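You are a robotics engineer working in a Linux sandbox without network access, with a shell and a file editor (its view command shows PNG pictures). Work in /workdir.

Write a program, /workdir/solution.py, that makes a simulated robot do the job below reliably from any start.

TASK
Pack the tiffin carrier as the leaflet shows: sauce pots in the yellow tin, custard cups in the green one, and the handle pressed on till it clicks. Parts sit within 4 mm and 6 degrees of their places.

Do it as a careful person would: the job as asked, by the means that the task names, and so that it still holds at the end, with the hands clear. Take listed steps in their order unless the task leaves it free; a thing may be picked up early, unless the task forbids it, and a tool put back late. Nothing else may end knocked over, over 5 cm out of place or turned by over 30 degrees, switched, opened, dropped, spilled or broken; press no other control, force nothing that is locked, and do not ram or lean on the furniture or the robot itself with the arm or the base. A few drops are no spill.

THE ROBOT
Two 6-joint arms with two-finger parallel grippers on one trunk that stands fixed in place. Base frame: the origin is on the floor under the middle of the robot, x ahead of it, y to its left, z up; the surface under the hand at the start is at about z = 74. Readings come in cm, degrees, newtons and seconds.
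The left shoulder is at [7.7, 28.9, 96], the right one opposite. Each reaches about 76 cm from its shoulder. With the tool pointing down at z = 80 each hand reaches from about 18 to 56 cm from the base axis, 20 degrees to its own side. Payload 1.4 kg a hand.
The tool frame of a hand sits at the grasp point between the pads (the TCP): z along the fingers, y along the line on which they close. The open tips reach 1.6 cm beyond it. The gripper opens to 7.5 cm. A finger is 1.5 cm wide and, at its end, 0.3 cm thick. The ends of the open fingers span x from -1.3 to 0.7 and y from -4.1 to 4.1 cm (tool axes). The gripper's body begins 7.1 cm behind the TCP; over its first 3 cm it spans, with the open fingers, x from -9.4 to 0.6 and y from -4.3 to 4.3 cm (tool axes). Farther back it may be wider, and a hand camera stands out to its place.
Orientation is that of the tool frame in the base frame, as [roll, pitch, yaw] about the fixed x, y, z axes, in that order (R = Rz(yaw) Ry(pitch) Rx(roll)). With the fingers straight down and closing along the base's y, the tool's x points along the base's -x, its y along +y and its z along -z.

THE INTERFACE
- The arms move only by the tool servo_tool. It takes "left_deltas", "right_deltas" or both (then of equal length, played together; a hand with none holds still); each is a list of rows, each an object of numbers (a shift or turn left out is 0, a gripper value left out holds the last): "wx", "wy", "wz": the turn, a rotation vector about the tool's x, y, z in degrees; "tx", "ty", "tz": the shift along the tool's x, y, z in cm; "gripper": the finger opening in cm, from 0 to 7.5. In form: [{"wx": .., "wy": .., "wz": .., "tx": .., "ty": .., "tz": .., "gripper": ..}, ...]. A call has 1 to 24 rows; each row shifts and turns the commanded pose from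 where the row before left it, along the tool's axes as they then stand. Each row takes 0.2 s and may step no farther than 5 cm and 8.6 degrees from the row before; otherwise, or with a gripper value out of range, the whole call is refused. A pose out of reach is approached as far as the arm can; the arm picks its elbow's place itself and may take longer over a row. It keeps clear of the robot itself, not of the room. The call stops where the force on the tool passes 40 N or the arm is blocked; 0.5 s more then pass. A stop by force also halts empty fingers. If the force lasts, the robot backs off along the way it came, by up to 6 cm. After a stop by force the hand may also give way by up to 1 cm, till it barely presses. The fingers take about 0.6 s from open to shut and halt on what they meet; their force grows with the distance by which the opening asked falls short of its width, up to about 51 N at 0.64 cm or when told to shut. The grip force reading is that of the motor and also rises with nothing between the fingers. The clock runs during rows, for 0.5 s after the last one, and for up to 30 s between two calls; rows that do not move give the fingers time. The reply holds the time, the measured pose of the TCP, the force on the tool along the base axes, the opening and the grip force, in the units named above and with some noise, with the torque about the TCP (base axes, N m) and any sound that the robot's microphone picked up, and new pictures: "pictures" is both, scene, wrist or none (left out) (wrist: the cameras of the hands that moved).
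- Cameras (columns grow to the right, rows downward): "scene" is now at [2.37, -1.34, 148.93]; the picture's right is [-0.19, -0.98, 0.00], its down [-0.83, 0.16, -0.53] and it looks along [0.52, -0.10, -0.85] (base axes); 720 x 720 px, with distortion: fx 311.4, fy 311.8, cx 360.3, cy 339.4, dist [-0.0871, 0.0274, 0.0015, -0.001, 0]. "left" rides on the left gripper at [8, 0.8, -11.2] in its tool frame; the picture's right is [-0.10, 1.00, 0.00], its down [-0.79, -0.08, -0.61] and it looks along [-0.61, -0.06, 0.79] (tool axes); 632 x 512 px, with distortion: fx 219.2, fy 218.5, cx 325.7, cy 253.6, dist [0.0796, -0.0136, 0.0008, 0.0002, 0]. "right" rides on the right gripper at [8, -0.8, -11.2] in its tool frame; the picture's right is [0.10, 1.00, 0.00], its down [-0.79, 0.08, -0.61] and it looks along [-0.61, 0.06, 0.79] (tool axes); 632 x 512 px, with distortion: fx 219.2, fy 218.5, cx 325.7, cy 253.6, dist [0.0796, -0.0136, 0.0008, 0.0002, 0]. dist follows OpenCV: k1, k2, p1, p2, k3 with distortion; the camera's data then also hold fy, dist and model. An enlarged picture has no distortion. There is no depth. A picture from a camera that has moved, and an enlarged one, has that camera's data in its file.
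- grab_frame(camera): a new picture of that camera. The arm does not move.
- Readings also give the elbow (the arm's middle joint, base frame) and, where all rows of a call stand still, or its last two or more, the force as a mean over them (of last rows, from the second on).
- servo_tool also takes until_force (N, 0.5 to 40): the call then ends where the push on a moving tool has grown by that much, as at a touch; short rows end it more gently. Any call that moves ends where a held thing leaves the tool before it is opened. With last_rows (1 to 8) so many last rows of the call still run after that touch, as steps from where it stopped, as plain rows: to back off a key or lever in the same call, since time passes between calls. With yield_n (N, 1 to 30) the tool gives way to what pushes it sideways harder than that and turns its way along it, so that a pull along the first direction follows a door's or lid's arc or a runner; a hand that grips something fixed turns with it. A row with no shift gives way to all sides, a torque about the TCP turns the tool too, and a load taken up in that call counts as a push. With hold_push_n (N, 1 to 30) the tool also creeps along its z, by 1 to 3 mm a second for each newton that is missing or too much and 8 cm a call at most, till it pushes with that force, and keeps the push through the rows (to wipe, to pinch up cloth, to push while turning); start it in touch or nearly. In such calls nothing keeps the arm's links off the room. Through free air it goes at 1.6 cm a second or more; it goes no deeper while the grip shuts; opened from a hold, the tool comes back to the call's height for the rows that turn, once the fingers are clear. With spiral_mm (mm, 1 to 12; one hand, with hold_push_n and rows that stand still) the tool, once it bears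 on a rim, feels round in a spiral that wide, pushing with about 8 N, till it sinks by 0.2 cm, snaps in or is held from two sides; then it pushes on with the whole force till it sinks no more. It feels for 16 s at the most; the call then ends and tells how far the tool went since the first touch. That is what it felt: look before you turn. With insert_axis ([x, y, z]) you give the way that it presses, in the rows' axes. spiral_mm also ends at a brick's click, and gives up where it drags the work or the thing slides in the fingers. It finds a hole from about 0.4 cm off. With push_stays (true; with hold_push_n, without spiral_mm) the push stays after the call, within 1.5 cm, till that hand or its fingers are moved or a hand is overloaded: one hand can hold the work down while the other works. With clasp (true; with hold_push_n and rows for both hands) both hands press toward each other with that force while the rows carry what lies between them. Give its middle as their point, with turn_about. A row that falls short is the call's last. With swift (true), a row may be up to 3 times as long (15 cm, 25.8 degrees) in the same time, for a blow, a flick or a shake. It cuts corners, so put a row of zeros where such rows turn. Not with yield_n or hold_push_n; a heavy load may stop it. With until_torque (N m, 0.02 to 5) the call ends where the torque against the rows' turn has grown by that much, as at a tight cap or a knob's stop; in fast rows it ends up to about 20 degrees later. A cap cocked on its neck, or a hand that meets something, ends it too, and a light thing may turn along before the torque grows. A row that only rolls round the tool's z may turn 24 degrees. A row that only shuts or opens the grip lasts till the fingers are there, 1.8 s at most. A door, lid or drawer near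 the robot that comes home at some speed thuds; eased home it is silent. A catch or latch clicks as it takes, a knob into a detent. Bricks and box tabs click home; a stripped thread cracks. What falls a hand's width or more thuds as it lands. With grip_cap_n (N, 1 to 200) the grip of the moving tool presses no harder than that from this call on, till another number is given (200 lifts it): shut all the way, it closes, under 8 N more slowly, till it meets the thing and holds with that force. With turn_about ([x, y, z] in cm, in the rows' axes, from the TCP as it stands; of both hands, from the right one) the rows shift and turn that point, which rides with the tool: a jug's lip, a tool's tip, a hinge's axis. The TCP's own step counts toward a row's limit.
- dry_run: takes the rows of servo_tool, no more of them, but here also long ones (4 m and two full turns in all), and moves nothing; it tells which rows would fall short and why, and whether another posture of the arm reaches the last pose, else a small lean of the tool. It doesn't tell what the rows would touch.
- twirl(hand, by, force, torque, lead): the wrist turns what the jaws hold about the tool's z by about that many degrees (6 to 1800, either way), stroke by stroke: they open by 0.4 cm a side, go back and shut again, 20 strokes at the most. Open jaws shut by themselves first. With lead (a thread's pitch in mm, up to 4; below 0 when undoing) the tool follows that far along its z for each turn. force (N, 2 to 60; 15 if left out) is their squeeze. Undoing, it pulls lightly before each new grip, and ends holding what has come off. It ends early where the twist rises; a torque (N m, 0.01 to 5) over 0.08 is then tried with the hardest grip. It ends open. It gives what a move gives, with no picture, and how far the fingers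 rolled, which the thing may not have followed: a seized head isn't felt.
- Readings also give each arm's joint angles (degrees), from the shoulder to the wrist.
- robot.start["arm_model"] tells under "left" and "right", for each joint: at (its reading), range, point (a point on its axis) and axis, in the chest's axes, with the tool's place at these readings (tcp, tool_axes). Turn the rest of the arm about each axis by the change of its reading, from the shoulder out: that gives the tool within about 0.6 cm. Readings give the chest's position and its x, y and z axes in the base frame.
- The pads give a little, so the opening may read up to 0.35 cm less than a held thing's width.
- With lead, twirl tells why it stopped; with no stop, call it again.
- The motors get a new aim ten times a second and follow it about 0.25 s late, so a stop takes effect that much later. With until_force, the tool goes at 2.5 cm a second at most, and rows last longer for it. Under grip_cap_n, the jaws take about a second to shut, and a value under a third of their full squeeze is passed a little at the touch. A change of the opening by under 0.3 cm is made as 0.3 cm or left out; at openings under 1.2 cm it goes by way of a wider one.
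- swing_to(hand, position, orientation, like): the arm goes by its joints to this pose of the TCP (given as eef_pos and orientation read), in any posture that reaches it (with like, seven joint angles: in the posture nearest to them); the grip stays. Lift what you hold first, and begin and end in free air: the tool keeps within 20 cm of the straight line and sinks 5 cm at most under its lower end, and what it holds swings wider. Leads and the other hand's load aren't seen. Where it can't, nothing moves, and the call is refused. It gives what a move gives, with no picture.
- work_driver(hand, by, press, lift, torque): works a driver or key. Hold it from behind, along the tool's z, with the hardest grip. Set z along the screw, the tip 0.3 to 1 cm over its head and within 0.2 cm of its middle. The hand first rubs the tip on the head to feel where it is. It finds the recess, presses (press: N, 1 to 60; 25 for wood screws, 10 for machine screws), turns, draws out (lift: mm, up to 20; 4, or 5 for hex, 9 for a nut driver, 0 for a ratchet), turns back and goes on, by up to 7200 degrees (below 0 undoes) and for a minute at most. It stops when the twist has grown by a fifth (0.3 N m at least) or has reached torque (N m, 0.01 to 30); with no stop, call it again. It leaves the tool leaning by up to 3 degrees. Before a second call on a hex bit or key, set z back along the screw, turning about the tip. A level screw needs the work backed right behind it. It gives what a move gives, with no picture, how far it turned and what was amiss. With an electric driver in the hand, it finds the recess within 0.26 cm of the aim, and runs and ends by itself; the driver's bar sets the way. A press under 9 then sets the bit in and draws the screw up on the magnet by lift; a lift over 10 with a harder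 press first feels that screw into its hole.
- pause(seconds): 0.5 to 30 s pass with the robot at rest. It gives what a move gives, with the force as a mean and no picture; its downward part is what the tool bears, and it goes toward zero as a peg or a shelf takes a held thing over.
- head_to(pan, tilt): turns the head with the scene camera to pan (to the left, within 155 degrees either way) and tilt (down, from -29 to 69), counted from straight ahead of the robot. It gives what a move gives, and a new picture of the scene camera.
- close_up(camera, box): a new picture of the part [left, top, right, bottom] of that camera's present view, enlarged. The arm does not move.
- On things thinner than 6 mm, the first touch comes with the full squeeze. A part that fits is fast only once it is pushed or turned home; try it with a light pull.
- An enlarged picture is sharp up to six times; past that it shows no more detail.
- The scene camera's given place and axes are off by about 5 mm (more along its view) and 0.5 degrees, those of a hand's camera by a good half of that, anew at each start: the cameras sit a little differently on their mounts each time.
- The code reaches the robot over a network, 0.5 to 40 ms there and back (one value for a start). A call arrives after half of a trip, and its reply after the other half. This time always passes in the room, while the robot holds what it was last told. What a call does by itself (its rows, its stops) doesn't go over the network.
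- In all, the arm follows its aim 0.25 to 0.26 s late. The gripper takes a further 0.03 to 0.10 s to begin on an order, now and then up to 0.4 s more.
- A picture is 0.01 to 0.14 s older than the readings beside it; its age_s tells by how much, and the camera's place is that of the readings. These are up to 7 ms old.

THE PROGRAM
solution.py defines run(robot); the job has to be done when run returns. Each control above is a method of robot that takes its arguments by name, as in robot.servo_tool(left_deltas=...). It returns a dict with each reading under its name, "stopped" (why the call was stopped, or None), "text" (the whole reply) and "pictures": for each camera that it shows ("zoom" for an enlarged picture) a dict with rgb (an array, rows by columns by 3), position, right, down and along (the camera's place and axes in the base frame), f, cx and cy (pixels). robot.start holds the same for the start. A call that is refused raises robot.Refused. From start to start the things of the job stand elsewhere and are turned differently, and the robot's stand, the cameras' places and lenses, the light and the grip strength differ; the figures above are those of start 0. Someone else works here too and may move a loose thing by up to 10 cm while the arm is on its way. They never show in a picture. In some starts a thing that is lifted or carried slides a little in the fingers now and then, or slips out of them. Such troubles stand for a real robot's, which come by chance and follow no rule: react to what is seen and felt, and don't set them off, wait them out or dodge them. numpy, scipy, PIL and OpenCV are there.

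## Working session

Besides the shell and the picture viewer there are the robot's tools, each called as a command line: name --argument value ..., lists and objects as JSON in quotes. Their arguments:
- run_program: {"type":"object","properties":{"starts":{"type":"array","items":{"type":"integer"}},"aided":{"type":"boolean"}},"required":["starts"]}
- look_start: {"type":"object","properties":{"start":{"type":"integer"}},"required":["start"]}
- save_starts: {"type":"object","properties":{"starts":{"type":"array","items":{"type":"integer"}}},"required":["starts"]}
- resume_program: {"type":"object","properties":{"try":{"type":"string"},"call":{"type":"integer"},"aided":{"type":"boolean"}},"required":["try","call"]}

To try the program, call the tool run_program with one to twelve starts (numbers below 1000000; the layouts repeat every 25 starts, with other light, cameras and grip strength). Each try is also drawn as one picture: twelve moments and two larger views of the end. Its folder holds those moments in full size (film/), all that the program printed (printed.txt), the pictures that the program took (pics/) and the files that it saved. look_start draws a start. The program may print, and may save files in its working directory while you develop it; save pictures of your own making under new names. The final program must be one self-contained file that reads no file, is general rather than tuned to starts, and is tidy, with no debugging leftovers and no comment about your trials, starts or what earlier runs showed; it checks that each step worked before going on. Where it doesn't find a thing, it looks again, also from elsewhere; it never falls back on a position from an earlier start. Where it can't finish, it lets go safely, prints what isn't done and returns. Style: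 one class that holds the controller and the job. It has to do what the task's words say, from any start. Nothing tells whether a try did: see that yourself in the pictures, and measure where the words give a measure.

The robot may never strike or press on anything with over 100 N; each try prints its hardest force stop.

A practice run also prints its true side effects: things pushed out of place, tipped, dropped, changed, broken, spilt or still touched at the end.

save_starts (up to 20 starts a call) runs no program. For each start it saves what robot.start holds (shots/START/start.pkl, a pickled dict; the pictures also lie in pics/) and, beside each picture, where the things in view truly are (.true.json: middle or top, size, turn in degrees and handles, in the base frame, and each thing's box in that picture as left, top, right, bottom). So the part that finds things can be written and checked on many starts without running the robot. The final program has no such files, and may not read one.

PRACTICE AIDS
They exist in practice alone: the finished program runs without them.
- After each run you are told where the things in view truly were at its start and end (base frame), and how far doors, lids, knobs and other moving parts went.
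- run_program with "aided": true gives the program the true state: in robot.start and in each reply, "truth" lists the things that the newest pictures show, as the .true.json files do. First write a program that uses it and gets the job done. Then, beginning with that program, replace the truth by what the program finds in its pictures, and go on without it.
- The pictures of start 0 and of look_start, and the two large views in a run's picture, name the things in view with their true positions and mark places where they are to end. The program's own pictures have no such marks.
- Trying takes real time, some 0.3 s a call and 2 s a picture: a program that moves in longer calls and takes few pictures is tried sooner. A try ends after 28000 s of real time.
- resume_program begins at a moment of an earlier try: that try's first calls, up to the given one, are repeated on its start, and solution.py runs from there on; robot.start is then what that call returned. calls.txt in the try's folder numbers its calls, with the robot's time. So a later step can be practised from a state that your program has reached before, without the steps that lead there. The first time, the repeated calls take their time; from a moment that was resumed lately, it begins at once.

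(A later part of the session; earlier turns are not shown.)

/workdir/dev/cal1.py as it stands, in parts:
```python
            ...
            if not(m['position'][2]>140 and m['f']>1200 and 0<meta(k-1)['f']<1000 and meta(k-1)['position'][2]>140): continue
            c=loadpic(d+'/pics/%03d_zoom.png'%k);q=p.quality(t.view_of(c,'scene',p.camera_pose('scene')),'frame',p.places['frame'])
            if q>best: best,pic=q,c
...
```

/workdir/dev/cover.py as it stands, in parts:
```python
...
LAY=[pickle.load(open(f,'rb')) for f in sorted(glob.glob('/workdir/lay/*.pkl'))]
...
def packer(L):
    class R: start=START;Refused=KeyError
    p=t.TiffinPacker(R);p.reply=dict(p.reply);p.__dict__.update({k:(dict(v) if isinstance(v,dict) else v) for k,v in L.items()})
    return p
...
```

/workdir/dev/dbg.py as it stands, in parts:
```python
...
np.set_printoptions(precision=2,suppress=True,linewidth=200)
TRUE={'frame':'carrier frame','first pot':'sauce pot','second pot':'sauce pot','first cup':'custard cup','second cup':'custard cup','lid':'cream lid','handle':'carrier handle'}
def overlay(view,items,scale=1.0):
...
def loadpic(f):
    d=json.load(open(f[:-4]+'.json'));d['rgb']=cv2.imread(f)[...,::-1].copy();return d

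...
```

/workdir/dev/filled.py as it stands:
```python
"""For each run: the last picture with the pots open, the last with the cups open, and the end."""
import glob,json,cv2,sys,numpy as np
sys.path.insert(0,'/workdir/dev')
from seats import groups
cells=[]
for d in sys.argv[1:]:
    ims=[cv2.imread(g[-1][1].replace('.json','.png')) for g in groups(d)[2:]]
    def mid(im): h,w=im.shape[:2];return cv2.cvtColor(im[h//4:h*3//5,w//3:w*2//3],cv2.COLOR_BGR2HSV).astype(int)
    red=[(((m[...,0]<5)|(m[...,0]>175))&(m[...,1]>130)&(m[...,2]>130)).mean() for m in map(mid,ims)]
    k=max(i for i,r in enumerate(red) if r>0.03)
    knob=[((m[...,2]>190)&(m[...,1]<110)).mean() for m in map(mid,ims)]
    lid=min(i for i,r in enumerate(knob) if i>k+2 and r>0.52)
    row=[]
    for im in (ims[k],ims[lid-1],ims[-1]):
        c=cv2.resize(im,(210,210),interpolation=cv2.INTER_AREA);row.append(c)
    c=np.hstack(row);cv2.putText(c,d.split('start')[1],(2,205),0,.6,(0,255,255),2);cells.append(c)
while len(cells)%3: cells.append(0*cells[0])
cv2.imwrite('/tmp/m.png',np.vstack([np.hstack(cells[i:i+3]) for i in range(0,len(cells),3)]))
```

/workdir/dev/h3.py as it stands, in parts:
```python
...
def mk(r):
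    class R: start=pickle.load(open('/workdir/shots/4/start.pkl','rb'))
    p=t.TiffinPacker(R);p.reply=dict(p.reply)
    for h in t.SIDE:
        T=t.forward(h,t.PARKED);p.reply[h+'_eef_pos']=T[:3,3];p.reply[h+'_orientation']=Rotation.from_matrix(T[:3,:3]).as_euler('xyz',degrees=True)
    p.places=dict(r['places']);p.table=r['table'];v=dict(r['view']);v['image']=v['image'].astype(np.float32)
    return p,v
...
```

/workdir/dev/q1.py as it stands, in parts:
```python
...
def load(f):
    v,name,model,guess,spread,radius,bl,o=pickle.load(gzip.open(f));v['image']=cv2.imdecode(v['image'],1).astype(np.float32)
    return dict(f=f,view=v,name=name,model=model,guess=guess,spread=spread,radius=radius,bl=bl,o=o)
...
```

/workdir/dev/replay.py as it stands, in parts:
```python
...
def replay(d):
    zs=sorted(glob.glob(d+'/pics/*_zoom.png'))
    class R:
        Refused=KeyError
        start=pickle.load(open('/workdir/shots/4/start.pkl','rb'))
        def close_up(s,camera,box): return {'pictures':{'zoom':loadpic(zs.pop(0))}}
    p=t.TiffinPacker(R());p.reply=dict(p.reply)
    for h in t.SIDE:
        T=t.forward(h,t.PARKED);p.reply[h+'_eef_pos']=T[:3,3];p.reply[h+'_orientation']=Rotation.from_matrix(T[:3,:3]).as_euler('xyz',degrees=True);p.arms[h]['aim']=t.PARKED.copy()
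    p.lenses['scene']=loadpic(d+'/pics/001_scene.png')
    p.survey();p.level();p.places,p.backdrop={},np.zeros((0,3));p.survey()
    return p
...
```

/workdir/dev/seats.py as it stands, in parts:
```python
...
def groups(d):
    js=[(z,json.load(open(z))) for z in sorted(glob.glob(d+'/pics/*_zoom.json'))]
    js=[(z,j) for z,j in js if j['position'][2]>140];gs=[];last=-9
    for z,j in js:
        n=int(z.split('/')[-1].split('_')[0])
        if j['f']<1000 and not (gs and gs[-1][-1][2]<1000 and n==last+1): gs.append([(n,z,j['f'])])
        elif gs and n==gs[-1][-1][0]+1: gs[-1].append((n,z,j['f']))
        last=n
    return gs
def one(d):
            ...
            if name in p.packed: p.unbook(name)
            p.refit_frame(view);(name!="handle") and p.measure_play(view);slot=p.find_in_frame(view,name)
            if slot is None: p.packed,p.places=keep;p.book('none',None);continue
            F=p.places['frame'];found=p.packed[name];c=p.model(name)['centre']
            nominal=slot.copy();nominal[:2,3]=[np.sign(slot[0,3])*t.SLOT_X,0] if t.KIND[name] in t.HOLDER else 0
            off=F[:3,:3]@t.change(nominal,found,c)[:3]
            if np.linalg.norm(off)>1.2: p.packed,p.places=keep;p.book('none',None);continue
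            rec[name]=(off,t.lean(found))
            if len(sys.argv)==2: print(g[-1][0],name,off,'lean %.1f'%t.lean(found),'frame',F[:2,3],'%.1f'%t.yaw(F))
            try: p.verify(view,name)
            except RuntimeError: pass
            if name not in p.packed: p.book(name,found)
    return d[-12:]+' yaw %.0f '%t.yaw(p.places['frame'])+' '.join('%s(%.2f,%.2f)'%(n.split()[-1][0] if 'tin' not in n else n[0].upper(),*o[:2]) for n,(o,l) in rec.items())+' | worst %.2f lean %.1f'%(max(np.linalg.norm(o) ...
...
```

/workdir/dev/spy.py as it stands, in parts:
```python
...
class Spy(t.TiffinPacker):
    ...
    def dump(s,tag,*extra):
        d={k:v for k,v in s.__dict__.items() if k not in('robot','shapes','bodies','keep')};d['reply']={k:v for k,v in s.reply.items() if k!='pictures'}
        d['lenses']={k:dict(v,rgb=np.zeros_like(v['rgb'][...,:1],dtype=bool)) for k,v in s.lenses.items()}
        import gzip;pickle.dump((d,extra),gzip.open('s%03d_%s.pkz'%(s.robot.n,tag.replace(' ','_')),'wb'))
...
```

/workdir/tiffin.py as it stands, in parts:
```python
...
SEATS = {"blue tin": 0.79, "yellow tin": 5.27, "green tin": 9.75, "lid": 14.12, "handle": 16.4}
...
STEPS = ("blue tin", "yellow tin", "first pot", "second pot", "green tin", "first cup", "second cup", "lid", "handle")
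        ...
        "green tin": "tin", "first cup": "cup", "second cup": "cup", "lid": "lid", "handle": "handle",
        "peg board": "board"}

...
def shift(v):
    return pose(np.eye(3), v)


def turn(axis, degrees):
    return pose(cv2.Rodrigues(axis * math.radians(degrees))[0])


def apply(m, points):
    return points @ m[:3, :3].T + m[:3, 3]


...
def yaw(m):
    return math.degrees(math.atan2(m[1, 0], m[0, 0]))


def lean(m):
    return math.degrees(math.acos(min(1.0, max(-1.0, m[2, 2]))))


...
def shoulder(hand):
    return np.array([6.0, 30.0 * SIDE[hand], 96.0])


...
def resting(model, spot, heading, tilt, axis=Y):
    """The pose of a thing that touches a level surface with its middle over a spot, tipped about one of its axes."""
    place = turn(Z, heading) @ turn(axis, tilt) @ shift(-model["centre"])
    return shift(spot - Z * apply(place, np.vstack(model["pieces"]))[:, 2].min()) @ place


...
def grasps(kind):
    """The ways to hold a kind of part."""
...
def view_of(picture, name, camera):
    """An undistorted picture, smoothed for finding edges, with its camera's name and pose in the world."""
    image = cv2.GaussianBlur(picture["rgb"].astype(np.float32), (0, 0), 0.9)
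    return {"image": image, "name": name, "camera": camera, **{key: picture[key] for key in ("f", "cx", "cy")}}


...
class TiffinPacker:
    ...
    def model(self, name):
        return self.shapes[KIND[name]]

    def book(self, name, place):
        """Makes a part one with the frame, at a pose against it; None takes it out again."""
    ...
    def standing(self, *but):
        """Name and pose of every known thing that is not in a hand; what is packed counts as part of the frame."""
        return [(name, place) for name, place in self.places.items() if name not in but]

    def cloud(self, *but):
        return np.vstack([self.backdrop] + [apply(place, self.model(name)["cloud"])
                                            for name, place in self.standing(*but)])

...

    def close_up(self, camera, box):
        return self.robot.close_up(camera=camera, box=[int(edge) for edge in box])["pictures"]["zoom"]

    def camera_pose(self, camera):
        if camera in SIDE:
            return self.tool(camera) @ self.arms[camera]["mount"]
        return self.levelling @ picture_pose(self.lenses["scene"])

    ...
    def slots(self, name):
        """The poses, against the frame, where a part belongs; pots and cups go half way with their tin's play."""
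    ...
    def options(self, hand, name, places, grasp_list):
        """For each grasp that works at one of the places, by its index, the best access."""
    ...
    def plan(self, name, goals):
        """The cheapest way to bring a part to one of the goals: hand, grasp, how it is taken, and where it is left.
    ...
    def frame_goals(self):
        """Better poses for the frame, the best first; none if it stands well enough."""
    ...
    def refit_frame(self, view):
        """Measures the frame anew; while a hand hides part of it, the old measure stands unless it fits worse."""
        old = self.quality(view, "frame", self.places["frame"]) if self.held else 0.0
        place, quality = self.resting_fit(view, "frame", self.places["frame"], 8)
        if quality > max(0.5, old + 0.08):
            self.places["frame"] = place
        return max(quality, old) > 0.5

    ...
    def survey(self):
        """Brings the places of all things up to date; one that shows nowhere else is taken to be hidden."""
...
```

View /tmp/m.png

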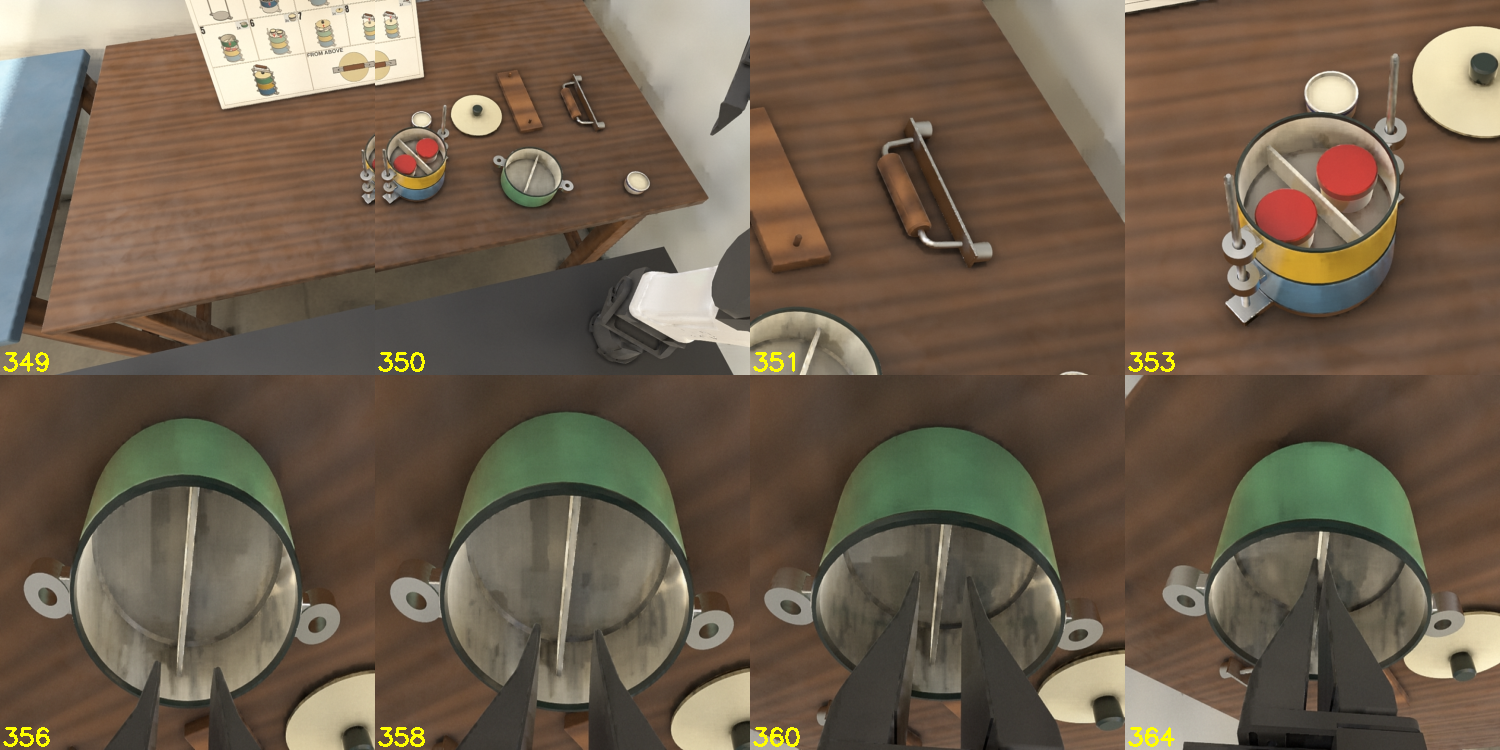

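```bash
cd /workdir/dev; sed -i 's/elif gs and n==gs\[-1\]\[-1\]\[0\]+1:/elif gs and n-gs[-1][-1][0] in(1,2):/' seats.py; python3 play.py ../runs/054_start8005; python3 - <<'E'
from dbg import *
import glob
d='../runs/054_start8011'
calls=[l.split() for l in open(d+'/calls.txt')];cu=[c for c in calls if c[3]=='close_up']
zs=sorted(glob.glob(d+'/pics/*_zoom.png'));ims=[]
for z,c in zip(zs,cu):
    if 520<float(c[1])<665:
        j=json.load(open(z[:-4]+'.json'));print(z[-12:-9],c[0],c[1],round(j['f']),np.round(j['position']),end=' ; ')
        if j['position'][2]>140 and j['f']<1000: continue
        m=cv2.resize(cv2.imread(z),(240,240),interpolation=cv2.INTER_AREA);cv2.putText(m,c[0],(2,235),0,.7,(0,255,255),2);ims.append(m)
ims=ims[-32:]
while len(ims)%8: ims.append(0*ims[0])
cv2.imwrite('/tmp/m.png',np.vstack([np.hstack(ims[i:i+8]) for i in range(0,len(ims),8)]))
E
```

```text
start8005 B11/0 Y8/2 p13/2 p22/7 G12/1 c21/0 c16/0 l14/0 h11/0 | tins 17 9 12
486 442 522.6 1885 [  2.  -1. 149.] ; 487 443 523.1 596 [ 30.  -9. 105.] ; 488 444 523.1 559 [ 30.  -9. 105.] ; 490 446 525.3 1885 [  2.  -1. 149.] ; 491 447 526.0 596 [ 30.  -9. 105.] ; 492 448 526.0 551 [ 30.  -9. 105.] ; 493 449 527.2 1885 [  2.  -1. 149.] ; 494 450 527.8 596 [ 30.  -9. 105.] ; 495 451 527.9 557 [ 30.  -9. 105.] ; 500 456 533.1 1885 [  2.  -1. 149.] ; 501 457 533.8 596 [ 30.  -9. 101.] ; 503 458 533.8 516 [ 30.  -9. 101.] ; 510 465 547.3 799 [  2.  -1. 149.] ; 511 466 547.4 809 [  2.  -1. 149.] ; 512 467 547.4 1883 [  2.  -1. 149.] ; 513 468 548.0 1885 [  2.  -1. 149.] ; 517 472 558.1 574 [ 44. -14.  88.] ; 521 475 566.0 799 [  2.  -1. 149.] ; 522 476 566.1 809 [  2.  -1. 149.] ; 523 477 567.4 1875 [  2.  -1. 149.] ; 524 478 571.7 1885 [  2.  -1. 149.] ; 525 479 575.9 799 [  2.  -1. 149.] ; 526 480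 575.9 809 [  2.  -1. 149.] ; 527 481 577.3 1875 [  2.  -1. 149.] ; 528 482 581.7 1885 [  2.  -1. 149.] ; 529 483 585.9 799 [  2.  -1. 149.] ; 530 484 586.0 809 [  2.  -1. 149.] ; 531 485 587.3 1875 [  2.  -1. 149.] ; 532 486 591.1 1885 [  2.  -1. 149.] ; 537 490 605.1 618 [40. 10. 90.] ; 539 492 607.0 611 [41.  9. 88.] ; 541 494 609.8 495 [43.  7. 84.] ; 550 503 619.0 430 [43.  7. 85.] ; 552 505 623.7 438 [25. 21. 86.] ; 560 512 638.1 799 [  2.  -1. 149.] ; 561 513 638.1 809 [  2.  -1. 149.] ; 562 514 638.3 1828 [  2.  -1. 149.] ; 563 515 638.7 1885 [  2.  -1. 149.] ; 566 518 649.9 518 [27. 10. 91.] ; 568 520 651.5 528 [26. 11. 89.] ; 570 522 653.1 499 [26. 11. 87.] ; 574 526 657.6 431 [26. 10. 89.] ; 
```

View /tmp/m.png

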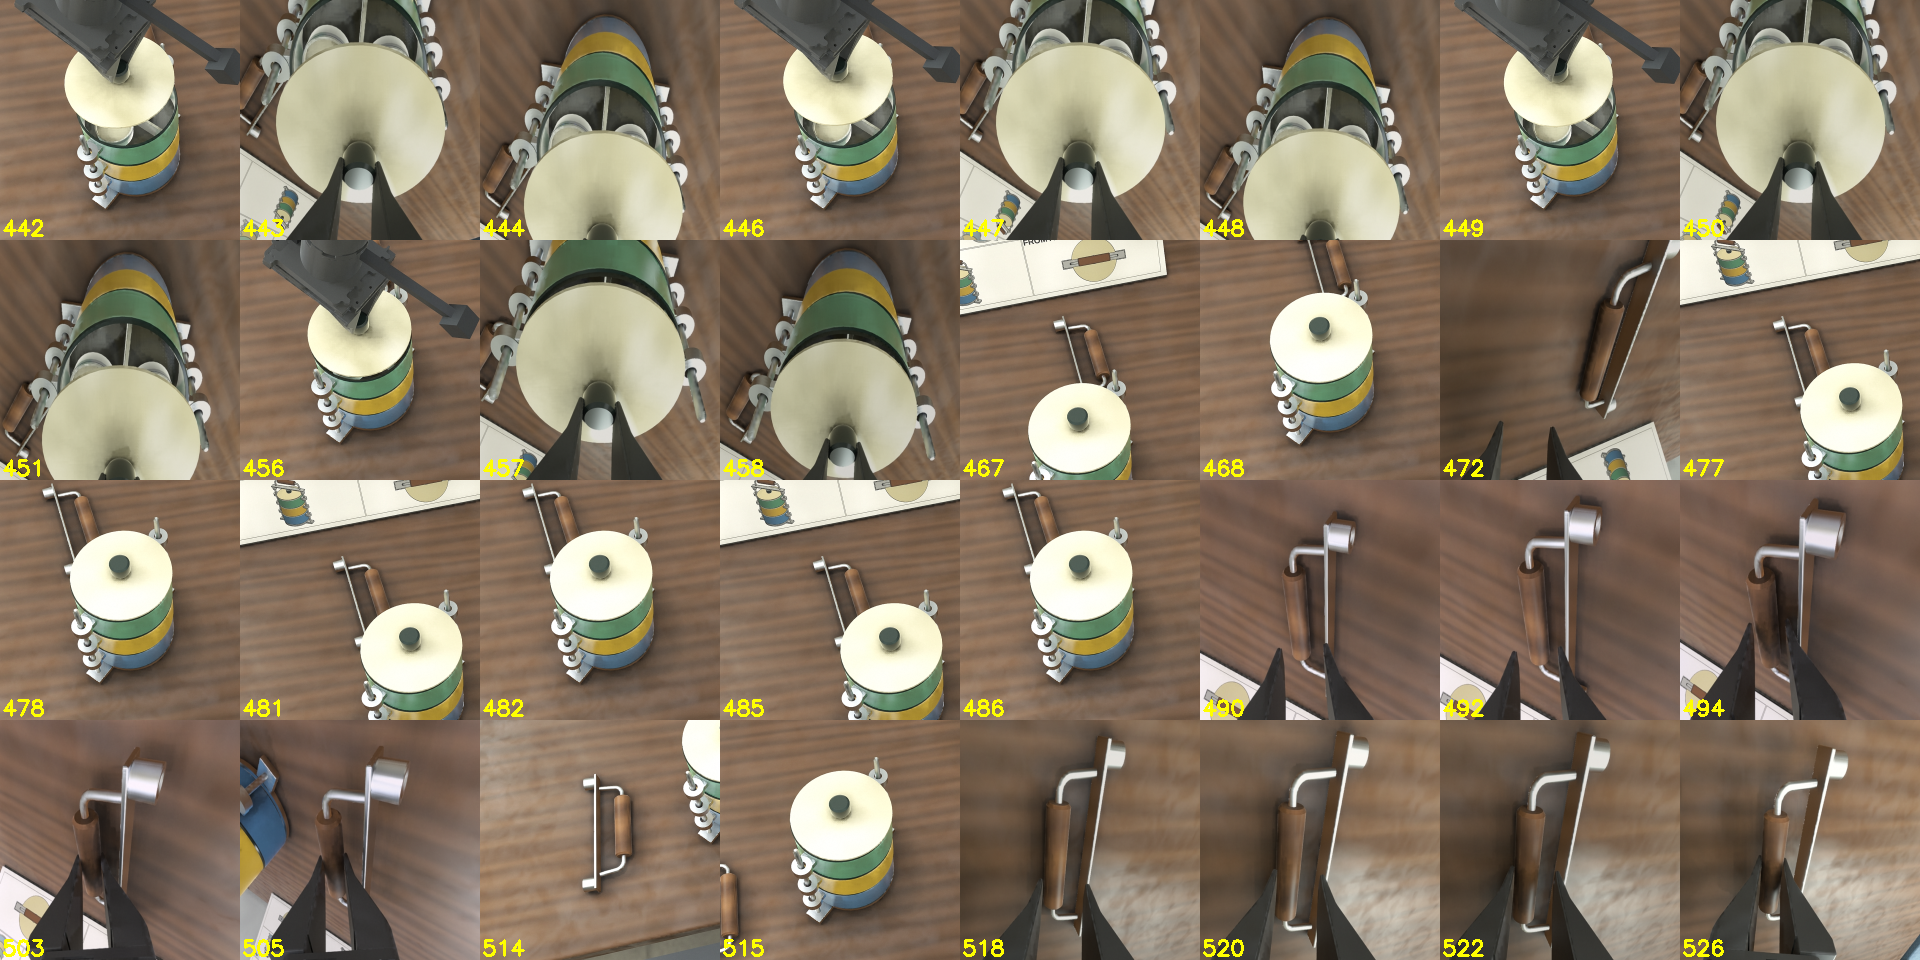

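```bash
cd /workdir/dev; cat > ng.py <<'E'
from dbg import *
from replay import replay
import glob
d='../runs/054_start8011'
p=replay(d)
pic=lambda n: loadpic(d+'/pics/%03d_zoom.png'%n)
p.places={k:v for k,v in p.places.items() if k in('frame','peg board')}
p.places['frame']=t.shift([37,-.7,p.table])@t.turn(t.Z,-47)
for n in (*t.TINS,'lid'): p.book(n,t.shift(t.Z*t.SEATS[n]))
for n in ('first pot','second pot','first cup','second cup'): p.packed[n]=t.shift([2.65,0,6])
p.refit_frame(t.view_of(pic(524),'scene',p.camera_pose('scene')));print(p.places['frame'][:3,3],t.yaw(p.places['frame']),p.table)
out=[]
for a in (521,525,529):
    q=[pic(a),pic(a+1),pic(a+2)];p.close_up=lambda *x:q.pop(0)
    p.places.pop('handle',None);p.survey();H=p.places['handle'];out.append(H)
    print(a,t.apply(H,p.model('handle')['centre']),'lean %.1f'%t.lean(H),'x axis',H[:3,0],'lowest %.2f'%(t.apply(H,p.model('handle')['cloud'])[:,2].min()-p.table))
    for dar in (0,.2,.4):
        p.daring=dar;gl=dict(enumerate(t.grasps('handle')))
        print('  daring',dar,{h:{i:round(w['cost'],1) for i,w in p.options(h,'handle',[H],gl).items()} for h in t.SIDE})
pickle.dump(({k:getattr(p,k) for k in('places','packed','backdrop','edges','table')},out),open('/tmp/ng.pkl','wb'))
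E
python3 ng.py
```

```text
[37.   -0.7  74.16] -47.0 74.15594506934042
521 [53.33  5.5  76.13] lean 91.2 x axis [ 0.99  0.14 -0.01] lowest 0.92
  daring 0 {'left': {52: np.float64(6.2), 53: np.float64(4.5)}, 'right': {}}
  daring 0.2 {'left': {52: np.float64(6.2), 53: np.float64(4.5)}, 'right': {}}
  daring 0.4 {'left': {52: np.float64(6.2), 53: np.float64(4.5)}, 'right': {}}
525 [53.33  5.5  76.13] lean 91.2 x axis [ 0.99  0.14 -0.01] lowest 0.92
  daring 0 {'left': {52: np.float64(6.2), 53: np.float64(4.5)}, 'right': {}}
  daring 0.2 {'left': {52: np.float64(6.2), 53: np.float64(4.5)}, 'right': {}}
  daring 0.4 {'left': {52: np.float64(6.2), 53: np.float64(4.5)}, 'right': {}}
529 [53.33  5.5  76.12] lean 91.2 x axis [ 0.99  0.14 -0.01] lowest 0.92
  daring 0 {'left': {52: np.float64(6.2), 53: np.float64(4.5)}, 'right': {}}
  daring 0.2 {'left': {52: np.float64(6.2), 53: np.float64(4.5)}, 'right': {}}
  daring 0.4 {'left': {52: np.float64(6.2), 53: np.float64(4.5)}, 'right': {}}
```

```bash
cd /workdir/dev; cat > ng2.py <<'E'
from dbg import *
from h3 import mk
st,Hs=pickle.load(open('/tmp/ng.pkl','rb'))
p,_=mk(dict(places=st['places'],table=st['table'],view=dict(image=np.zeros((2,2,3)))));p.__dict__.update(st);p.book('none',None)
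G=t.grasps('handle');gl=dict(enumerate(G))
desc=lambda i:'%d(%s t%.0f)'%(i,'bar' if G[i]['width']<1 else 'r%.0f'%np.degrees(np.arctan2(G[i]['tool'][1,2],-G[i]['tool'][2,2])),np.degrees(np.arcsin(G[i]['tool'][0,2])))
goals=[p.places['frame']@s for s in p.slots('handle')]
for dz in (0,-.9):
  H=t.shift(t.Z*dz)@Hs[0]
  for dar in (0,.2,.4):
    p.daring=dar;p.places['handle']=H
    tk={h:p.options(h,'handle',[H],gl) for h in t.SIDE};lv={h:p.options(h,'handle',goals,gl) for h in t.SIDE}
    print('dz',dz,'daring',dar,'take',{h:[desc(i) for i in tk[h]] for h in tk},'leave',{h:len(lv[h]) for h in lv})
    try: o=p.plan('handle',goals);print('   plan',o[0],o[3][0][:3,3],t.yaw(o[3][0]))
    except RuntimeError as e: print('  ',e)
    p.attempts=[]
E
python3 ng2.py
```

```text
dz 0 daring 0 take {'left': ['52(r-120 t0)', '53(r-120 t15)'], 'right': []} leave {'left': 14, 'right': 18}
   no grasp brings the handle to its place
dz 0 daring 0.2 take {'left': ['52(r-120 t0)', '53(r-120 t15)'], 'right': []} leave {'left': 14, 'right': 18}
   no grasp brings the handle to its place
dz 0 daring 0.4 take {'left': ['52(r-120 t0)', '53(r-120 t15)'], 'right': []} leave {'left': 14, 'right': 18}
   plan left [34.2  20.86 74.96] 0.0
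dz -0.9 daring 0 take {'left': [], 'right': []} leave {'left': 14, 'right': 18}
   no grasp brings the handle to its place
dz -0.9 daring 0.2 take {'left': ['52(r-120 t0)', '53(r-120 t15)'], 'right': []} leave {'left': 14, 'right': 18}
   no grasp brings the handle to its place
dz -0.9 daring 0.4 take {'left': ['52(r-120 t0)', '53(r-120 t15)'], 'right': []} leave {'left': 14, 'right': 18}
   plan left [34.2  20.86 74.96] 0.0
```

```bash
cd /workdir/dev; cat cover.py; ls ../lay | tr '\n' ' '
```

```text
"""Runs the planner alone over real and made-up layouts."""
import os;os.environ['OMP_NUM_THREADS']='1';os.environ['OPENBLAS_NUM_THREADS']='1'
from dbg import *
import glob
from scipy.spatial import cKDTree
from scipy.spatial.transform import Rotation
START=pickle.load(open('/workdir/shots/4/start.pkl','rb'))
LAY=[pickle.load(open(f,'rb')) for f in sorted(glob.glob('/workdir/lay/*.pkl'))]
RANGE={'frame':(31,57,-20,4,57),'blue tin':(27,64,-6,36,62),'yellow tin':(27,64,-12,42,63),'green tin':(27,60,-46,-8,60),'lid':(40,65,-44,0,62),
 'first pot':(24,67,-2,48,66),'second pot':(24,67,-2,48,66),'first cup':(24,68,-64,-8,68),'second cup':(24,68,-64,-8,68),'handle':(36,65,-63,-2,63),'peg board':(45,66,-50,-24,65)}
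def packer(L):
    class R: start=START;Refused=KeyError
    p=t.TiffinPacker(R);p.reply=dict(p.reply);p.__dict__.update({k:(dict(v) if isinstance(v,dict) else v) for k,v in L.items()})
    return p
def made(seed):
    if seed<len(LAY): return packer(LAY[seed])
    r=np.random.default_rng(seed);p=packer(LAY[r.integers(len(LAY))]);p.places={};H=LAY[r.integers(len(LAY))]
    up=t.shift([0,0,p.table-H['table']]);hp,bp=up@H['places']['handle'],up@H['places']['peg board']
    pair=np.linalg.norm((hp-bp)[:2,3])<15
    def ok(name,P,gapmin):
        x0,x1,y0,y1,far=RANGE[name];c=t.apply(P,p.model(name)['centre']);pts=t.apply(P,p.model(name)['cloud'])[:,:2]
        if not(x0<c[0]<x1 and y0<c[1]<y1) or min(np.hypot(*(c-t.shoulder(h))[:2]) for h in t.SIDE)>far: return False
        if pts[:,0].min()<p.edges['near']+1 or pts[:,1].min()<p.edges['right']+3 or pts[:,1].max()>p.edges['left']-3: return False
        return cKDTree(p.cloud()[:,:2]).query(pts)[0].min()>gapmin and all(np.linalg.norm((P-Q)[:2,3])>6 for Q in p.places.values())
    def rnd(name,P):
        x0,x1,y0,y1,far=RANGE[name];c=t.apply(P,p.model(name)['centre'])*[1,1,0]
        return t.shift([r.uniform(x0,x1),r.uniform(y0,y1),0])@t.turn(t.Z,r.uniform(0,360))@t.shift(-c)
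    while True:
        M=rnd('handle',hp)
        if ok('handle',M@hp,1) and (not pair or ok('peg board',M@bp,1)): break
    p.places['handle']=M@hp
    if pair: p.places['peg board']=M@bp
    for name in t.KIND:
        while name not in p.places:
            P=t.shift([0,0,p.table]);P=rnd(name,P)@P
            if ok(name,P,r.uniform(1,3)): p.places[name]=P
    return p
def play(p,only=None):
    notes=[];fails=0
    while len(p.packed)<9:
        name=p.undone()[0]
        if only and name not in only:
            p.book(name,p.slots(name)[0]);continue
        goals=[] if p.packed else p.frame_goals()
        if goals: name,goals='frame',goals[:1]
        else: goals=[p.places['frame']@s for s in p.slots(name)]
        t0=time.process_time()
        try: hand,grasp,way,g=p.plan(name,goals)
        except RuntimeError as e:
            fails+=1
            if fails>3:
                c=t.apply(p.places[name],p.model(name)['centre']);notes.append('FAIL %s %s yaw %.0f take %d'%(name,c[:2].round(),t.yaw(p.places[name]),sum(len(p.options(h,name,[p.places[name]],dict(enumerate(t.grasps(t.KIND[name]))))) for h in t.SIDE)))
                fails=0;p.daring=0
                if name=='frame': p.frame_goals=lambda:[]
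                else: p.book(name,p.slots(name)[0])
            continue
        dt=time.process_time()-t0
        if fails: notes.append('dare %s %.1f'%(name,p.daring))
        if way['cost']>6: notes.append('hard %s %.0f'%(name,way['cost']))
        if dt>20: notes.append('slow %s %.0f'%(name,dt))
        fails=0;del p.places[name]
        p.places[name]=p.options(hand,name,g,{0:grasp})[0]['place']
        if p.at_frame(name,p.places[name]): p.book(name,t.inv(p.places['frame'])@p.places[name]);p.daring=0
        elif [a[0] for a in p.attempts].count(name)>3:
            notes.append('LOOP '+name)
            if name=='frame': p.frame_goals=lambda:[]
            else: p.book(name,p.slots(name)[0])
    p.unbook('handle')
    try: p.pressing_grasp()
    except RuntimeError: notes.append('FAIL press')
    return notes
def one(seed):
    t0=time.time();p=made(seed);n=play(p);return seed,len(p.attempts),round(time.time()-t0),n
if __name__=='__main__':
    import multiprocessing as mp
    seeds=range(int(sys.argv[1]),int(sys.argv[2])) if len(sys.argv)==3 else map(int,sys.argv[2:])
    with mp.Pool(2) as pool:
        for o in pool.imap(one,seeds): print(*o,flush=True)
00.pkl 01.pkl 02.pkl 03.pkl 04.pkl 05.pkl 06.pkl 07.pkl 08.pkl 09.pkl 10.pkl 11.pkl 12.pkl 13.pkl 14.pkl 15.pkl 16.pkl 17.pkl 18.pkl 
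```

```bash
cd /workdir/dev; python3 replay.py ../runs/054_start80{19,21,23} ../runs/053_start70{20,22} ../runs/047_start224 2>&1 | cut -c1-150; cat > moved.py <<'E'
"""How often the planner finds no way for a part that someone has moved by 4 to 10 cm."""
from cover import *
def one(job):
    seed,name=job;r=np.random.default_rng(seed*11+t.STEPS.index(name));p=packer(LAY[seed%len(LAY)])
    if name not in p.places: return None
    g=p.frame_goals()
    if g: p.places['frame']=g[0]
    for n in t.STEPS[:t.STEPS.index(name)]: p.book(n,p.slots(n)[0])
    P0=p.places[name];m=p.model(name);tree=cKDTree(p.cloud(name)[:,:2])
    for _ in range(300):
        a=r.uniform(0,7);v=r.uniform(4,10)*np.array([np.cos(a),np.sin(a),0]);c=t.apply(P0,m['centre'])
        P=t.shift(v)@P0
        if name=='handle': P=t.resting(m,np.r_[(c+v)[:2],p.table],t.yaw(P0)+(0 if (np.cross(P0[:3,0],P0[:3,2])[2]<0) else 180),88,t.X)
        pts=t.apply(P,m['cloud'])[:,:2]
        if pts[:,0].min()>p.edges['near']+1 and pts[:,1].min()>p.edges['right']+3 and tree.query(pts)[0].min()>1 and all(np.linalg.norm((P-Q)[:2,3])>6 for _,Q in p.standing(name)): break
    else: return None
    goals=[p.places['frame']@s for s in p.slots(name)]
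    for k in range(3):
        p.places[name]=P
        try: p.plan(name,goals);break
        except RuntimeError: pass
    else: k=9
    c=t.apply(P,m['centre']);F=p.places['frame']
    return seed,name,k,'at %s far %.0f yaw %.0f frame %s'%(c[:2].round(),min(np.hypot(*(c-t.shoulder(h))[:2]) for h in t.SIDE),t.yaw(P),F[:2,3].round())
if __name__=='__main__':
    import multiprocessing as mp,collections
    C=collections.Counter()
    with mp.Pool(2) as pool:
        for o in pool.imap(one,[(s,n) for n in sys.argv[3:] for s in range(int(sys.argv[1]),int(sys.argv[2]))]):
            if o:
                C[o[1],o[2]]+=1
                if o[2]==9: print(*o,flush=True)
    print(sorted(C.items()))
E
time python3 moved.py 0 150 handle
```

```text
19 [] table 73.29 {'near': 27, 'right': -54, 'left': 62} leaflet [ 72. -14.] 30.0
21 [] table 73.78 {'near': 26, 'right': -65, 'left': 54} leaflet [ 71. -35.] 11.0
23 [] table 74.51 {'near': 21, 'right': -70, 'left': 49} leaflet [ 65. -36.] 12.0
20 [] table 73.68 {'near': 26, 'right': -69, 'left': 49} leaflet [ 69. -36.] 11.0
22 [] table 73.89 {'near': 21, 'right': -60, 'left': 59} leaflet [ 66. -30.] 18.0
24 [] table 74.30 {'near': 21, 'right': -74, 'left': 44} leaflet [ 68. -36.] 11.0
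[(('handle', 0), 146), (('handle', 2), 4)]
real	5m40.015s
user	11m13.237s
sys	0m0.280s
```

```bash
cd /workdir/dev; time timeout 570 python3 moved.py 0 50 "blue tin" "yellow tin" "green tin" lid "second pot" "first cup" "second cup"
```

```text
3 yellow tin 9 at [67.  1.] far 67 yaw 36 frame [ 45. -16.]
[(('blue tin', 0), 50), (('first cup', 0), 50), (('green tin', 0), 50), (('lid', 0), 50), (('second cup', 0), 50), (('second pot', 0), 50), (('yellow tin', 0), 49), (('yellow tin', 9), 1)]
real	5m52.094s
user	11m39.050s
sys	0m0.306s
```

run_program --starts '[9024,9002,9011,9018,9021,9014]'

```text
start 9024: the program ran to its end; ended at 715 s after 601 calls; force stops 0; side effects: none; picture: runs/055_start9024/film.png
truly, at the start (base frame, cm): carrier frame middle [44.5, -12.8, 82.8], turned -96.0 degrees; blue tin middle [36.6, 12.6, 76.5], turned -89.0 degrees; yellow tin middle [53.0, 6.1, 76.5], turned -84.0 degrees; green tin middle [29.4, -33.3, 76.5], turned -86.0 degrees; sauce pot middle [41.2, 25.0, 75.4], turned -145.0 degrees; sauce pot middle [64.6, 16.1, 75.4], turned -109.0 degrees; custard cup middle [33.4, -50.9, 75.3], turned -122.0 degrees; custard cup middle [41.8, -28.2, 75.3], turned -45.0 degrees; cream lid middle [59.2, -23.5, 75.6], turned 87.0 degrees; carrier handle middle [61.6, -46.5, 75.5], turned -4.0 degrees; peg board middle [54.2, -42.0, 75.1], turned -72.0 degrees; copper cooler middle [32.0, 75.6, 79.1], turned -90.0 degrees
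truly, at the end (base frame, cm): carrier frame middle [45.4, -12.9, 82.8], turned -67.0 degrees; blue tin middle [45.5, -13.0, 77.3], turned -66.0 degrees; yellow tin middle [45.4, -13.0, 81.8], turned -67.0 degrees; green tin middle [45.4, -12.9, 86.3], turned -66.0 degrees; sauce pot middle [46.5, -15.4, 81.4], turned -122.0 degrees; cream lid middle [45.4, -12.7, 89.7], turned 111.0 degrees; carrier handle middle [45.4, -12.9, 93.2], turned 113.0 degrees
Trouble: the left arm was stopped: stopped in row 6 (left hand): the held thing left the tool; the commanded pose is now the measured one
The tiffin carrier is packed.

start 9002: the program ran to its end; ended at 900 s after 702 calls; force stops 0; side effects: none; picture: runs/055_start9002/film.png
truly, at the start (base frame, cm): carrier frame middle [50.9, -11.9, 82.8], turned -46.0 degrees; blue tin middle [32.2, 11.8, 76.5], turned -122.0 degrees; yellow tin middle [52.2, 5.8, 76.5], turned 4.0 degrees; green tin middle [28.2, -28.2, 76.5], turned 94.0 degrees; sauce pot middle [61.0, 24.3, 75.4], turned 120.0 degrees; sauce pot middle [39.9, 32.1, 75.4], turned 17.0 degrees; custard cup middle [41.6, -27.4, 75.3], turned -70.0 degrees; custard cup middle [27.0, -49.9, 75.3], turned 171.0 degrees; cream lid middle [54.7, -31.3, 75.6], turned -168.0 degrees; carrier handle middle [54.3, -49.5, 75.2], turned 159.0 degrees; peg board middle [45.7, -45.0, 75.1], turned -69.0 degrees; copper cooler middle [32.0, 80.6, 79.1], turned -90.0 degrees
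truly, at the end (base frame, cm): carrier frame middle [46.3, -15.4, 82.8], turned -70.0 degrees; blue tin middle [46.3, -15.4, 77.3], turned 110.0 degrees; yellow tin middle [46.3, -15.5, 81.8], turned -70.0 degrees; green tin middle [46.3, -15.5, 86.3], turned 110.0 degrees; sauce pot middle [47.2, -17.8, 81.4], turned 22.0 degrees; cream lid middle [46.2, -15.6, 89.7], turned -148.0 degrees; carrier handle middle [46.3, -15.4, 93.2], turned 109.0 degrees; peg board middle [45.7, -45.0, 75.1], turned -69.0 degrees
Trouble: the frame is not where it was
Trouble: the right arm was stopped: stopped in row 7 (right hand): the held thing left the tool; the commanded pose is now the measured one
The tiffin carrier is packed.

start 9011: the program ran to its end; ended at 689 s after 584 calls; force stops 0; side effects: none; picture: runs/055_start9011/film.png
truly, at the start (base frame, cm): carrier frame middle [36.8, 1.3, 82.8], turned -10.0 degrees; blue tin middle [36.9, 23.8, 76.5], turned 4.0 degrees; yellow tin middle [55.2, 15.3, 76.5], turned 67.0 degrees; green tin middle [33.2, -19.3, 76.5], turned -101.0 degrees; sauce pot middle [25.9, 39.8, 75.4], turned -177.0 degrees; sauce pot middle [41.8, 41.7, 75.4], turned 26.0 degrees; custard cup middle [29.2, -42.9, 75.3], turned -82.0 degrees; custard cup middle [48.7, -41.2, 75.3], turned 42.0 degrees; cream lid middle [57.4, -18.6, 75.6], turned 134.0 degrees; carrier handle middle [56.3, -3.0, 74.9], turned 4.0 degrees; peg board middle [52.0, -31.0, 75.1], turned -90.0 degrees
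truly, at the end (base frame, cm): carrier frame middle [36.9, 0.3, 82.8], turned -46.0 degrees; blue tin middle [36.8, 0.3, 77.3], turned -46.0 degrees; yellow tin middle [36.9, 0.2, 81.8], turned 134.0 degrees; green tin middle [37.0, 0.2, 86.3], turned -46.0 degrees; sauce pot middle [35.1, 2.1, 81.4], turned 77.0 degrees; sauce pot middle [38.8, -1.7, 81.4], turned 10.0 degrees; custard cup middle [38.9, -1.7, 85.8], turned -123.0 degrees; cream lid middle [37.0, 0.1, 89.7], turned 163.0 degrees; carrier handle middle [36.9, 0.3, 93.2], turned 134.0 degrees
Trouble: the second pot is not where it was
The tiffin carrier is packed.

start 9018: the program ran to its end; ended at 653 s after 549 calls; force stops 0; side effects: none; picture: runs/055_start9018/film.png
truly, at the start (base frame, cm): carrier frame middle [38.9, -1.1, 82.8], turned -33.0 degrees; blue tin middle [58.0, -1.5, 76.5], turned -86.0 degrees; yellow tin middle [62.5, 15.0, 76.5], turned -171.0 degrees; green tin middle [40.0, -20.1, 76.5], turned -25.0 degrees; sauce pot middle [42.3, 32.6, 75.4], turned -20.0 degrees; sauce pot middle [52.9, 40.0, 75.4], turned -8.0 degrees; custard cup middle [34.9, -36.2, 75.3], turned 43.0 degrees; custard cup middle [37.6, -55.8, 75.3], turned -116.0 degrees; cream lid middle [61.0, -22.6, 75.6], turned -130.0 degrees; carrier handle middle [57.1, -45.5, 75.6], turned 54.0 degrees; peg board middle [59.5, -39.1, 75.1], turned -115.0 degrees
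truly, at the end (base frame, cm): carrier frame middle [38.9, -1.1, 82.8], turned -33.0 degrees; blue tin middle [39.0, -1.0, 77.3], turned -33.0 degrees; yellow tin middle [39.1, -1.1, 81.8], turned 147.0 degrees; green tin middle [39.0, -1.0, 86.3], turned -33.0 degrees; sauce pot middle [41.4, -2.7, 81.4], turned -68.0 degrees; sauce pot middle [36.9, 0.2, 81.4], turned -57.0 degrees; custard cup middle [36.7, 0.4, 85.8], turned 26.0 degrees; cream lid middle [39.0, -1.0, 89.7], turned -105.0 degrees; carrier handle middle [38.9, -1.1, 93.2], turned 147.0 degrees
The tiffin carrier is packed.

start 9021: the program ran to its end; ended at 593 s after 528 calls; force stops 0; side effects: none; picture: runs/055_start9021/film.png
truly, at the start (base frame, cm): carrier frame middle [38.0, -4.2, 82.8], turned 158.0 degrees; blue tin middle [39.8, 21.0, 76.5], turned 108.0 degrees; yellow tin middle [58.6, 17.1, 76.5], turned -91.0 degrees; green tin middle [59.6, -2.3, 76.5], turned -171.0 degrees; sauce pot middle [67.1, 34.8, 75.4], turned 44.0 degrees; sauce pot middle [44.7, 37.3, 75.4], turned 170.0 degrees; custard cup middle [33.8, -44.4, 75.3], turned 63.0 degrees; custard cup middle [42.8, -32.4, 75.3], turned -120.0 degrees; cream lid middle [50.5, -52.1, 75.6], turned 132.0 degrees; carrier handle middle [39.5, -13.7, 74.9], turned -23.0 degrees; peg board middle [57.0, -36.0, 75.1], turned -90.0 degrees
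truly, at the end (base frame, cm): carrier frame middle [38.7, -0.9, 82.8], turned 132.0 degrees; blue tin middle [38.8, -0.9, 77.3], turned 132.0 degrees; yellow tin middle [38.8, -0.9, 81.8], turned -48.0 degrees; green tin middle [38.8, -0.9, 86.3], turned 132.0 degrees; sauce pot middle [37.2, 1.0, 81.4], turned 106.0 degrees; custard cup middle [37.0, 1.1, 85.8], turned -169.0 degrees; cream lid middle [38.8, -1.0, 89.7], turned -157.0 degrees; carrier handle middle [38.7, -0.9, 93.2], turned 132.0 degrees
The tiffin carrier is packed.

start 9014: the program ran to its end; ended at 862 s after 648 calls; force stops 0; side effects: none; picture: runs/055_start9014/film.png
truly, at the start (base frame, cm): carrier frame middle [56.0, -6.5, 82.8], turned -104.0 degrees; blue tin middle [39.9, 0.9, 76.5], turned -86.0 degrees; yellow tin middle [26.9, 23.6, 76.5], turned -18.0 degrees; green tin middle [33.6, -24.5, 76.5], turned 128.0 degrees; sauce pot middle [42.3, 31.5, 75.4], turned -61.0 degrees; sauce pot middle [48.1, 17.5, 75.4], turned -118.0 degrees; custard cup middle [60.2, -25.7, 75.3], turned -4.0 degrees; custard cup middle [28.5, -41.8, 75.3], turned -153.0 degrees; cream lid middle [49.9, -35.4, 75.6], turned -91.0 degrees; carrier handle middle [39.6, -57.8, 74.9], turned 89.0 degrees; peg board middle [52.0, -46.0, 75.1], turned -90.0 degrees
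truly, at the end (base frame, cm): carrier frame middle [46.6, -15.9, 82.8], turned -70.0 degrees; blue tin middle [46.7, -16.0, 77.3], turned -70.0 degrees; yellow tin middle [46.7, -15.9, 81.8], turned -70.0 degrees; green tin middle [46.7, -16.0, 86.3], turned 110.0 degrees; sauce pot middle [45.6, -13.4, 81.4], turned 123.0 degrees; sauce pot middle [47.6, -18.4, 81.4], turned -66.0 degrees; custard cup middle [47.6, -18.3, 85.8], turned 91.0 degrees; cream lid middle [46.7, -16.0, 89.7], turned -70.0 degrees; carrier handle middle [46.6, -15.9, 93.2], turned 110.0 degrees
Trouble: the left arm was stopped: stopped in row 21 (left hand): the held thing left the tool; the commanded pose is now the measured one
Trouble: the right arm was stopped: stopped in row 10 (right hand): the held thing left the tool; the commanded pose is now the measured one
The tiffin carrier is packed.
```

```bash
cd /workdir; python3 dev/filled.py runs/055_start*; cd dev; python3 play.py ../runs/055_start*; cd ..; md5sum solution.py tiffin.py runs/055_start9014/solution.py; awk 'length>120' solution.py | wc -l; for d in runs/05[345]_start*; do echo "${d##*start} left=$(grep -c 'left the tool' $d/printed.txt) slid=$(grep -c 'slid too far\|askew\|does not lie' $d/printed.txt) gone=$(grep -c 'not where it was' $d/printed.txt) reach=$(grep -c 'short by\|cannot reach\|no grasp' $d/printed.txt)"; done | grep -v "left=0 slid=0 gone=0 reach=0"; grep -hv "^Trouble\|is packed" runs/05[345]_start*/printed.txt | head
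```

```text
start9002 B5/0 Y6/1 p!34/2 p15/2 G9/7 c16/0 c9/0 l23/0 h13/0 | tins 10 8 9
start9011 B13/0 Y9/0 p16/0 p18/0 G13/1 c21/0 c12/0 l26/0 h2/0 | tins 12 8 13
start9014 B10/0 Y10/1 p5/1 p17/5 G6/1 c13/0 c10/0 l9/0 h7/0 | tins 5 6 6
start9018 B11/0 Y15/0 p21/1 p26/3 G14/2 c!22/0 c10/0 l16/0 h5/0 | tins 11 16 14
start9021 B10/0 Y15/1 p19/2 p29/3 G12/0 c5/0 c4/0 l21/0 h2/0 | tins 11 16 12
start9024 B8/0 Y7/1 p5/0 p7/1 G8/3 c10/0 c9/0 l18/0 h7/0 | tins 6 8 8
5cab9ccbd3814b43e88d12060d30d601  solution.py
5cab9ccbd3814b43e88d12060d30d601  tiffin.py
5cab9ccbd3814b43e88d12060d30d601  runs/055_start9014/solution.py
0
7002 left=1 slid=1 gone=1 reach=1
7004 left=1 slid=0 gone=0 reach=0
7006 left=0 slid=0 gone=1 reach=0
7008 left=0 slid=0 gone=1 reach=0
7012 left=0 slid=0 gone=0 reach=1
7014 left=2 slid=0 gone=0 reach=0
7016 left=0 slid=0 gone=1 reach=1
7022 left=0 slid=0 gone=0 reach=1
8005 left=1 slid=0 gone=0 reach=0
8009 left=1 slid=0 gone=0 reach=0
8011 left=0 slid=0 gone=1 reach=2
8013 left=1 slid=0 gone=0 reach=0
8021 left=0 slid=1 gone=1 reach=0
9002 left=1 slid=0 gone=1 reach=0
9011 left=0 slid=0 gone=1 reach=0
9014 left=2 slid=0 gone=0 reach=0
9024 left=1 slid=0 gone=0 reach=0
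```

View /tmp/m.png

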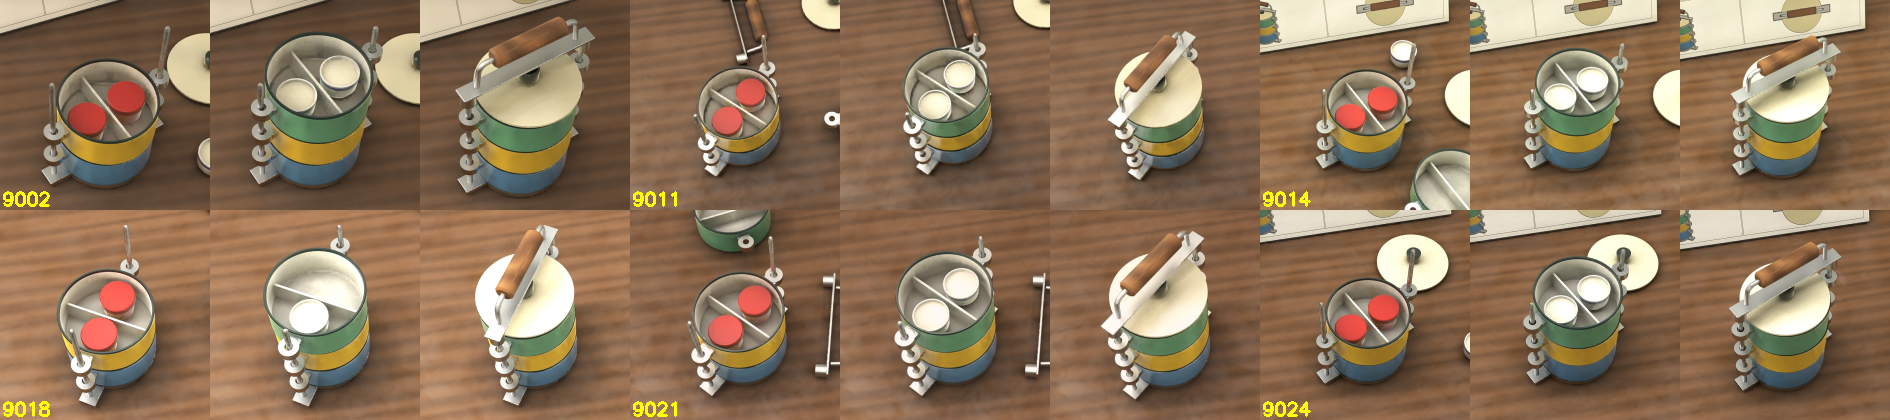

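```bash
cd /workdir/dev; python3 - <<'E'
from seats import *
d='../runs/055_start9018'
ims=[]
for g in groups(d)[-7:]:
    c=cv2.resize(cv2.imread(g[-1][1].replace('.json','.png')),(240,240),interpolation=cv2.INTER_AREA);cv2.putText(c,str(g[-1][0]),(2,235),0,.8,(0,255,255),2);ims.append(c)
cv2.imwrite('/tmp/m.png',np.hstack(ims))
E
```

```text
(no output)
```

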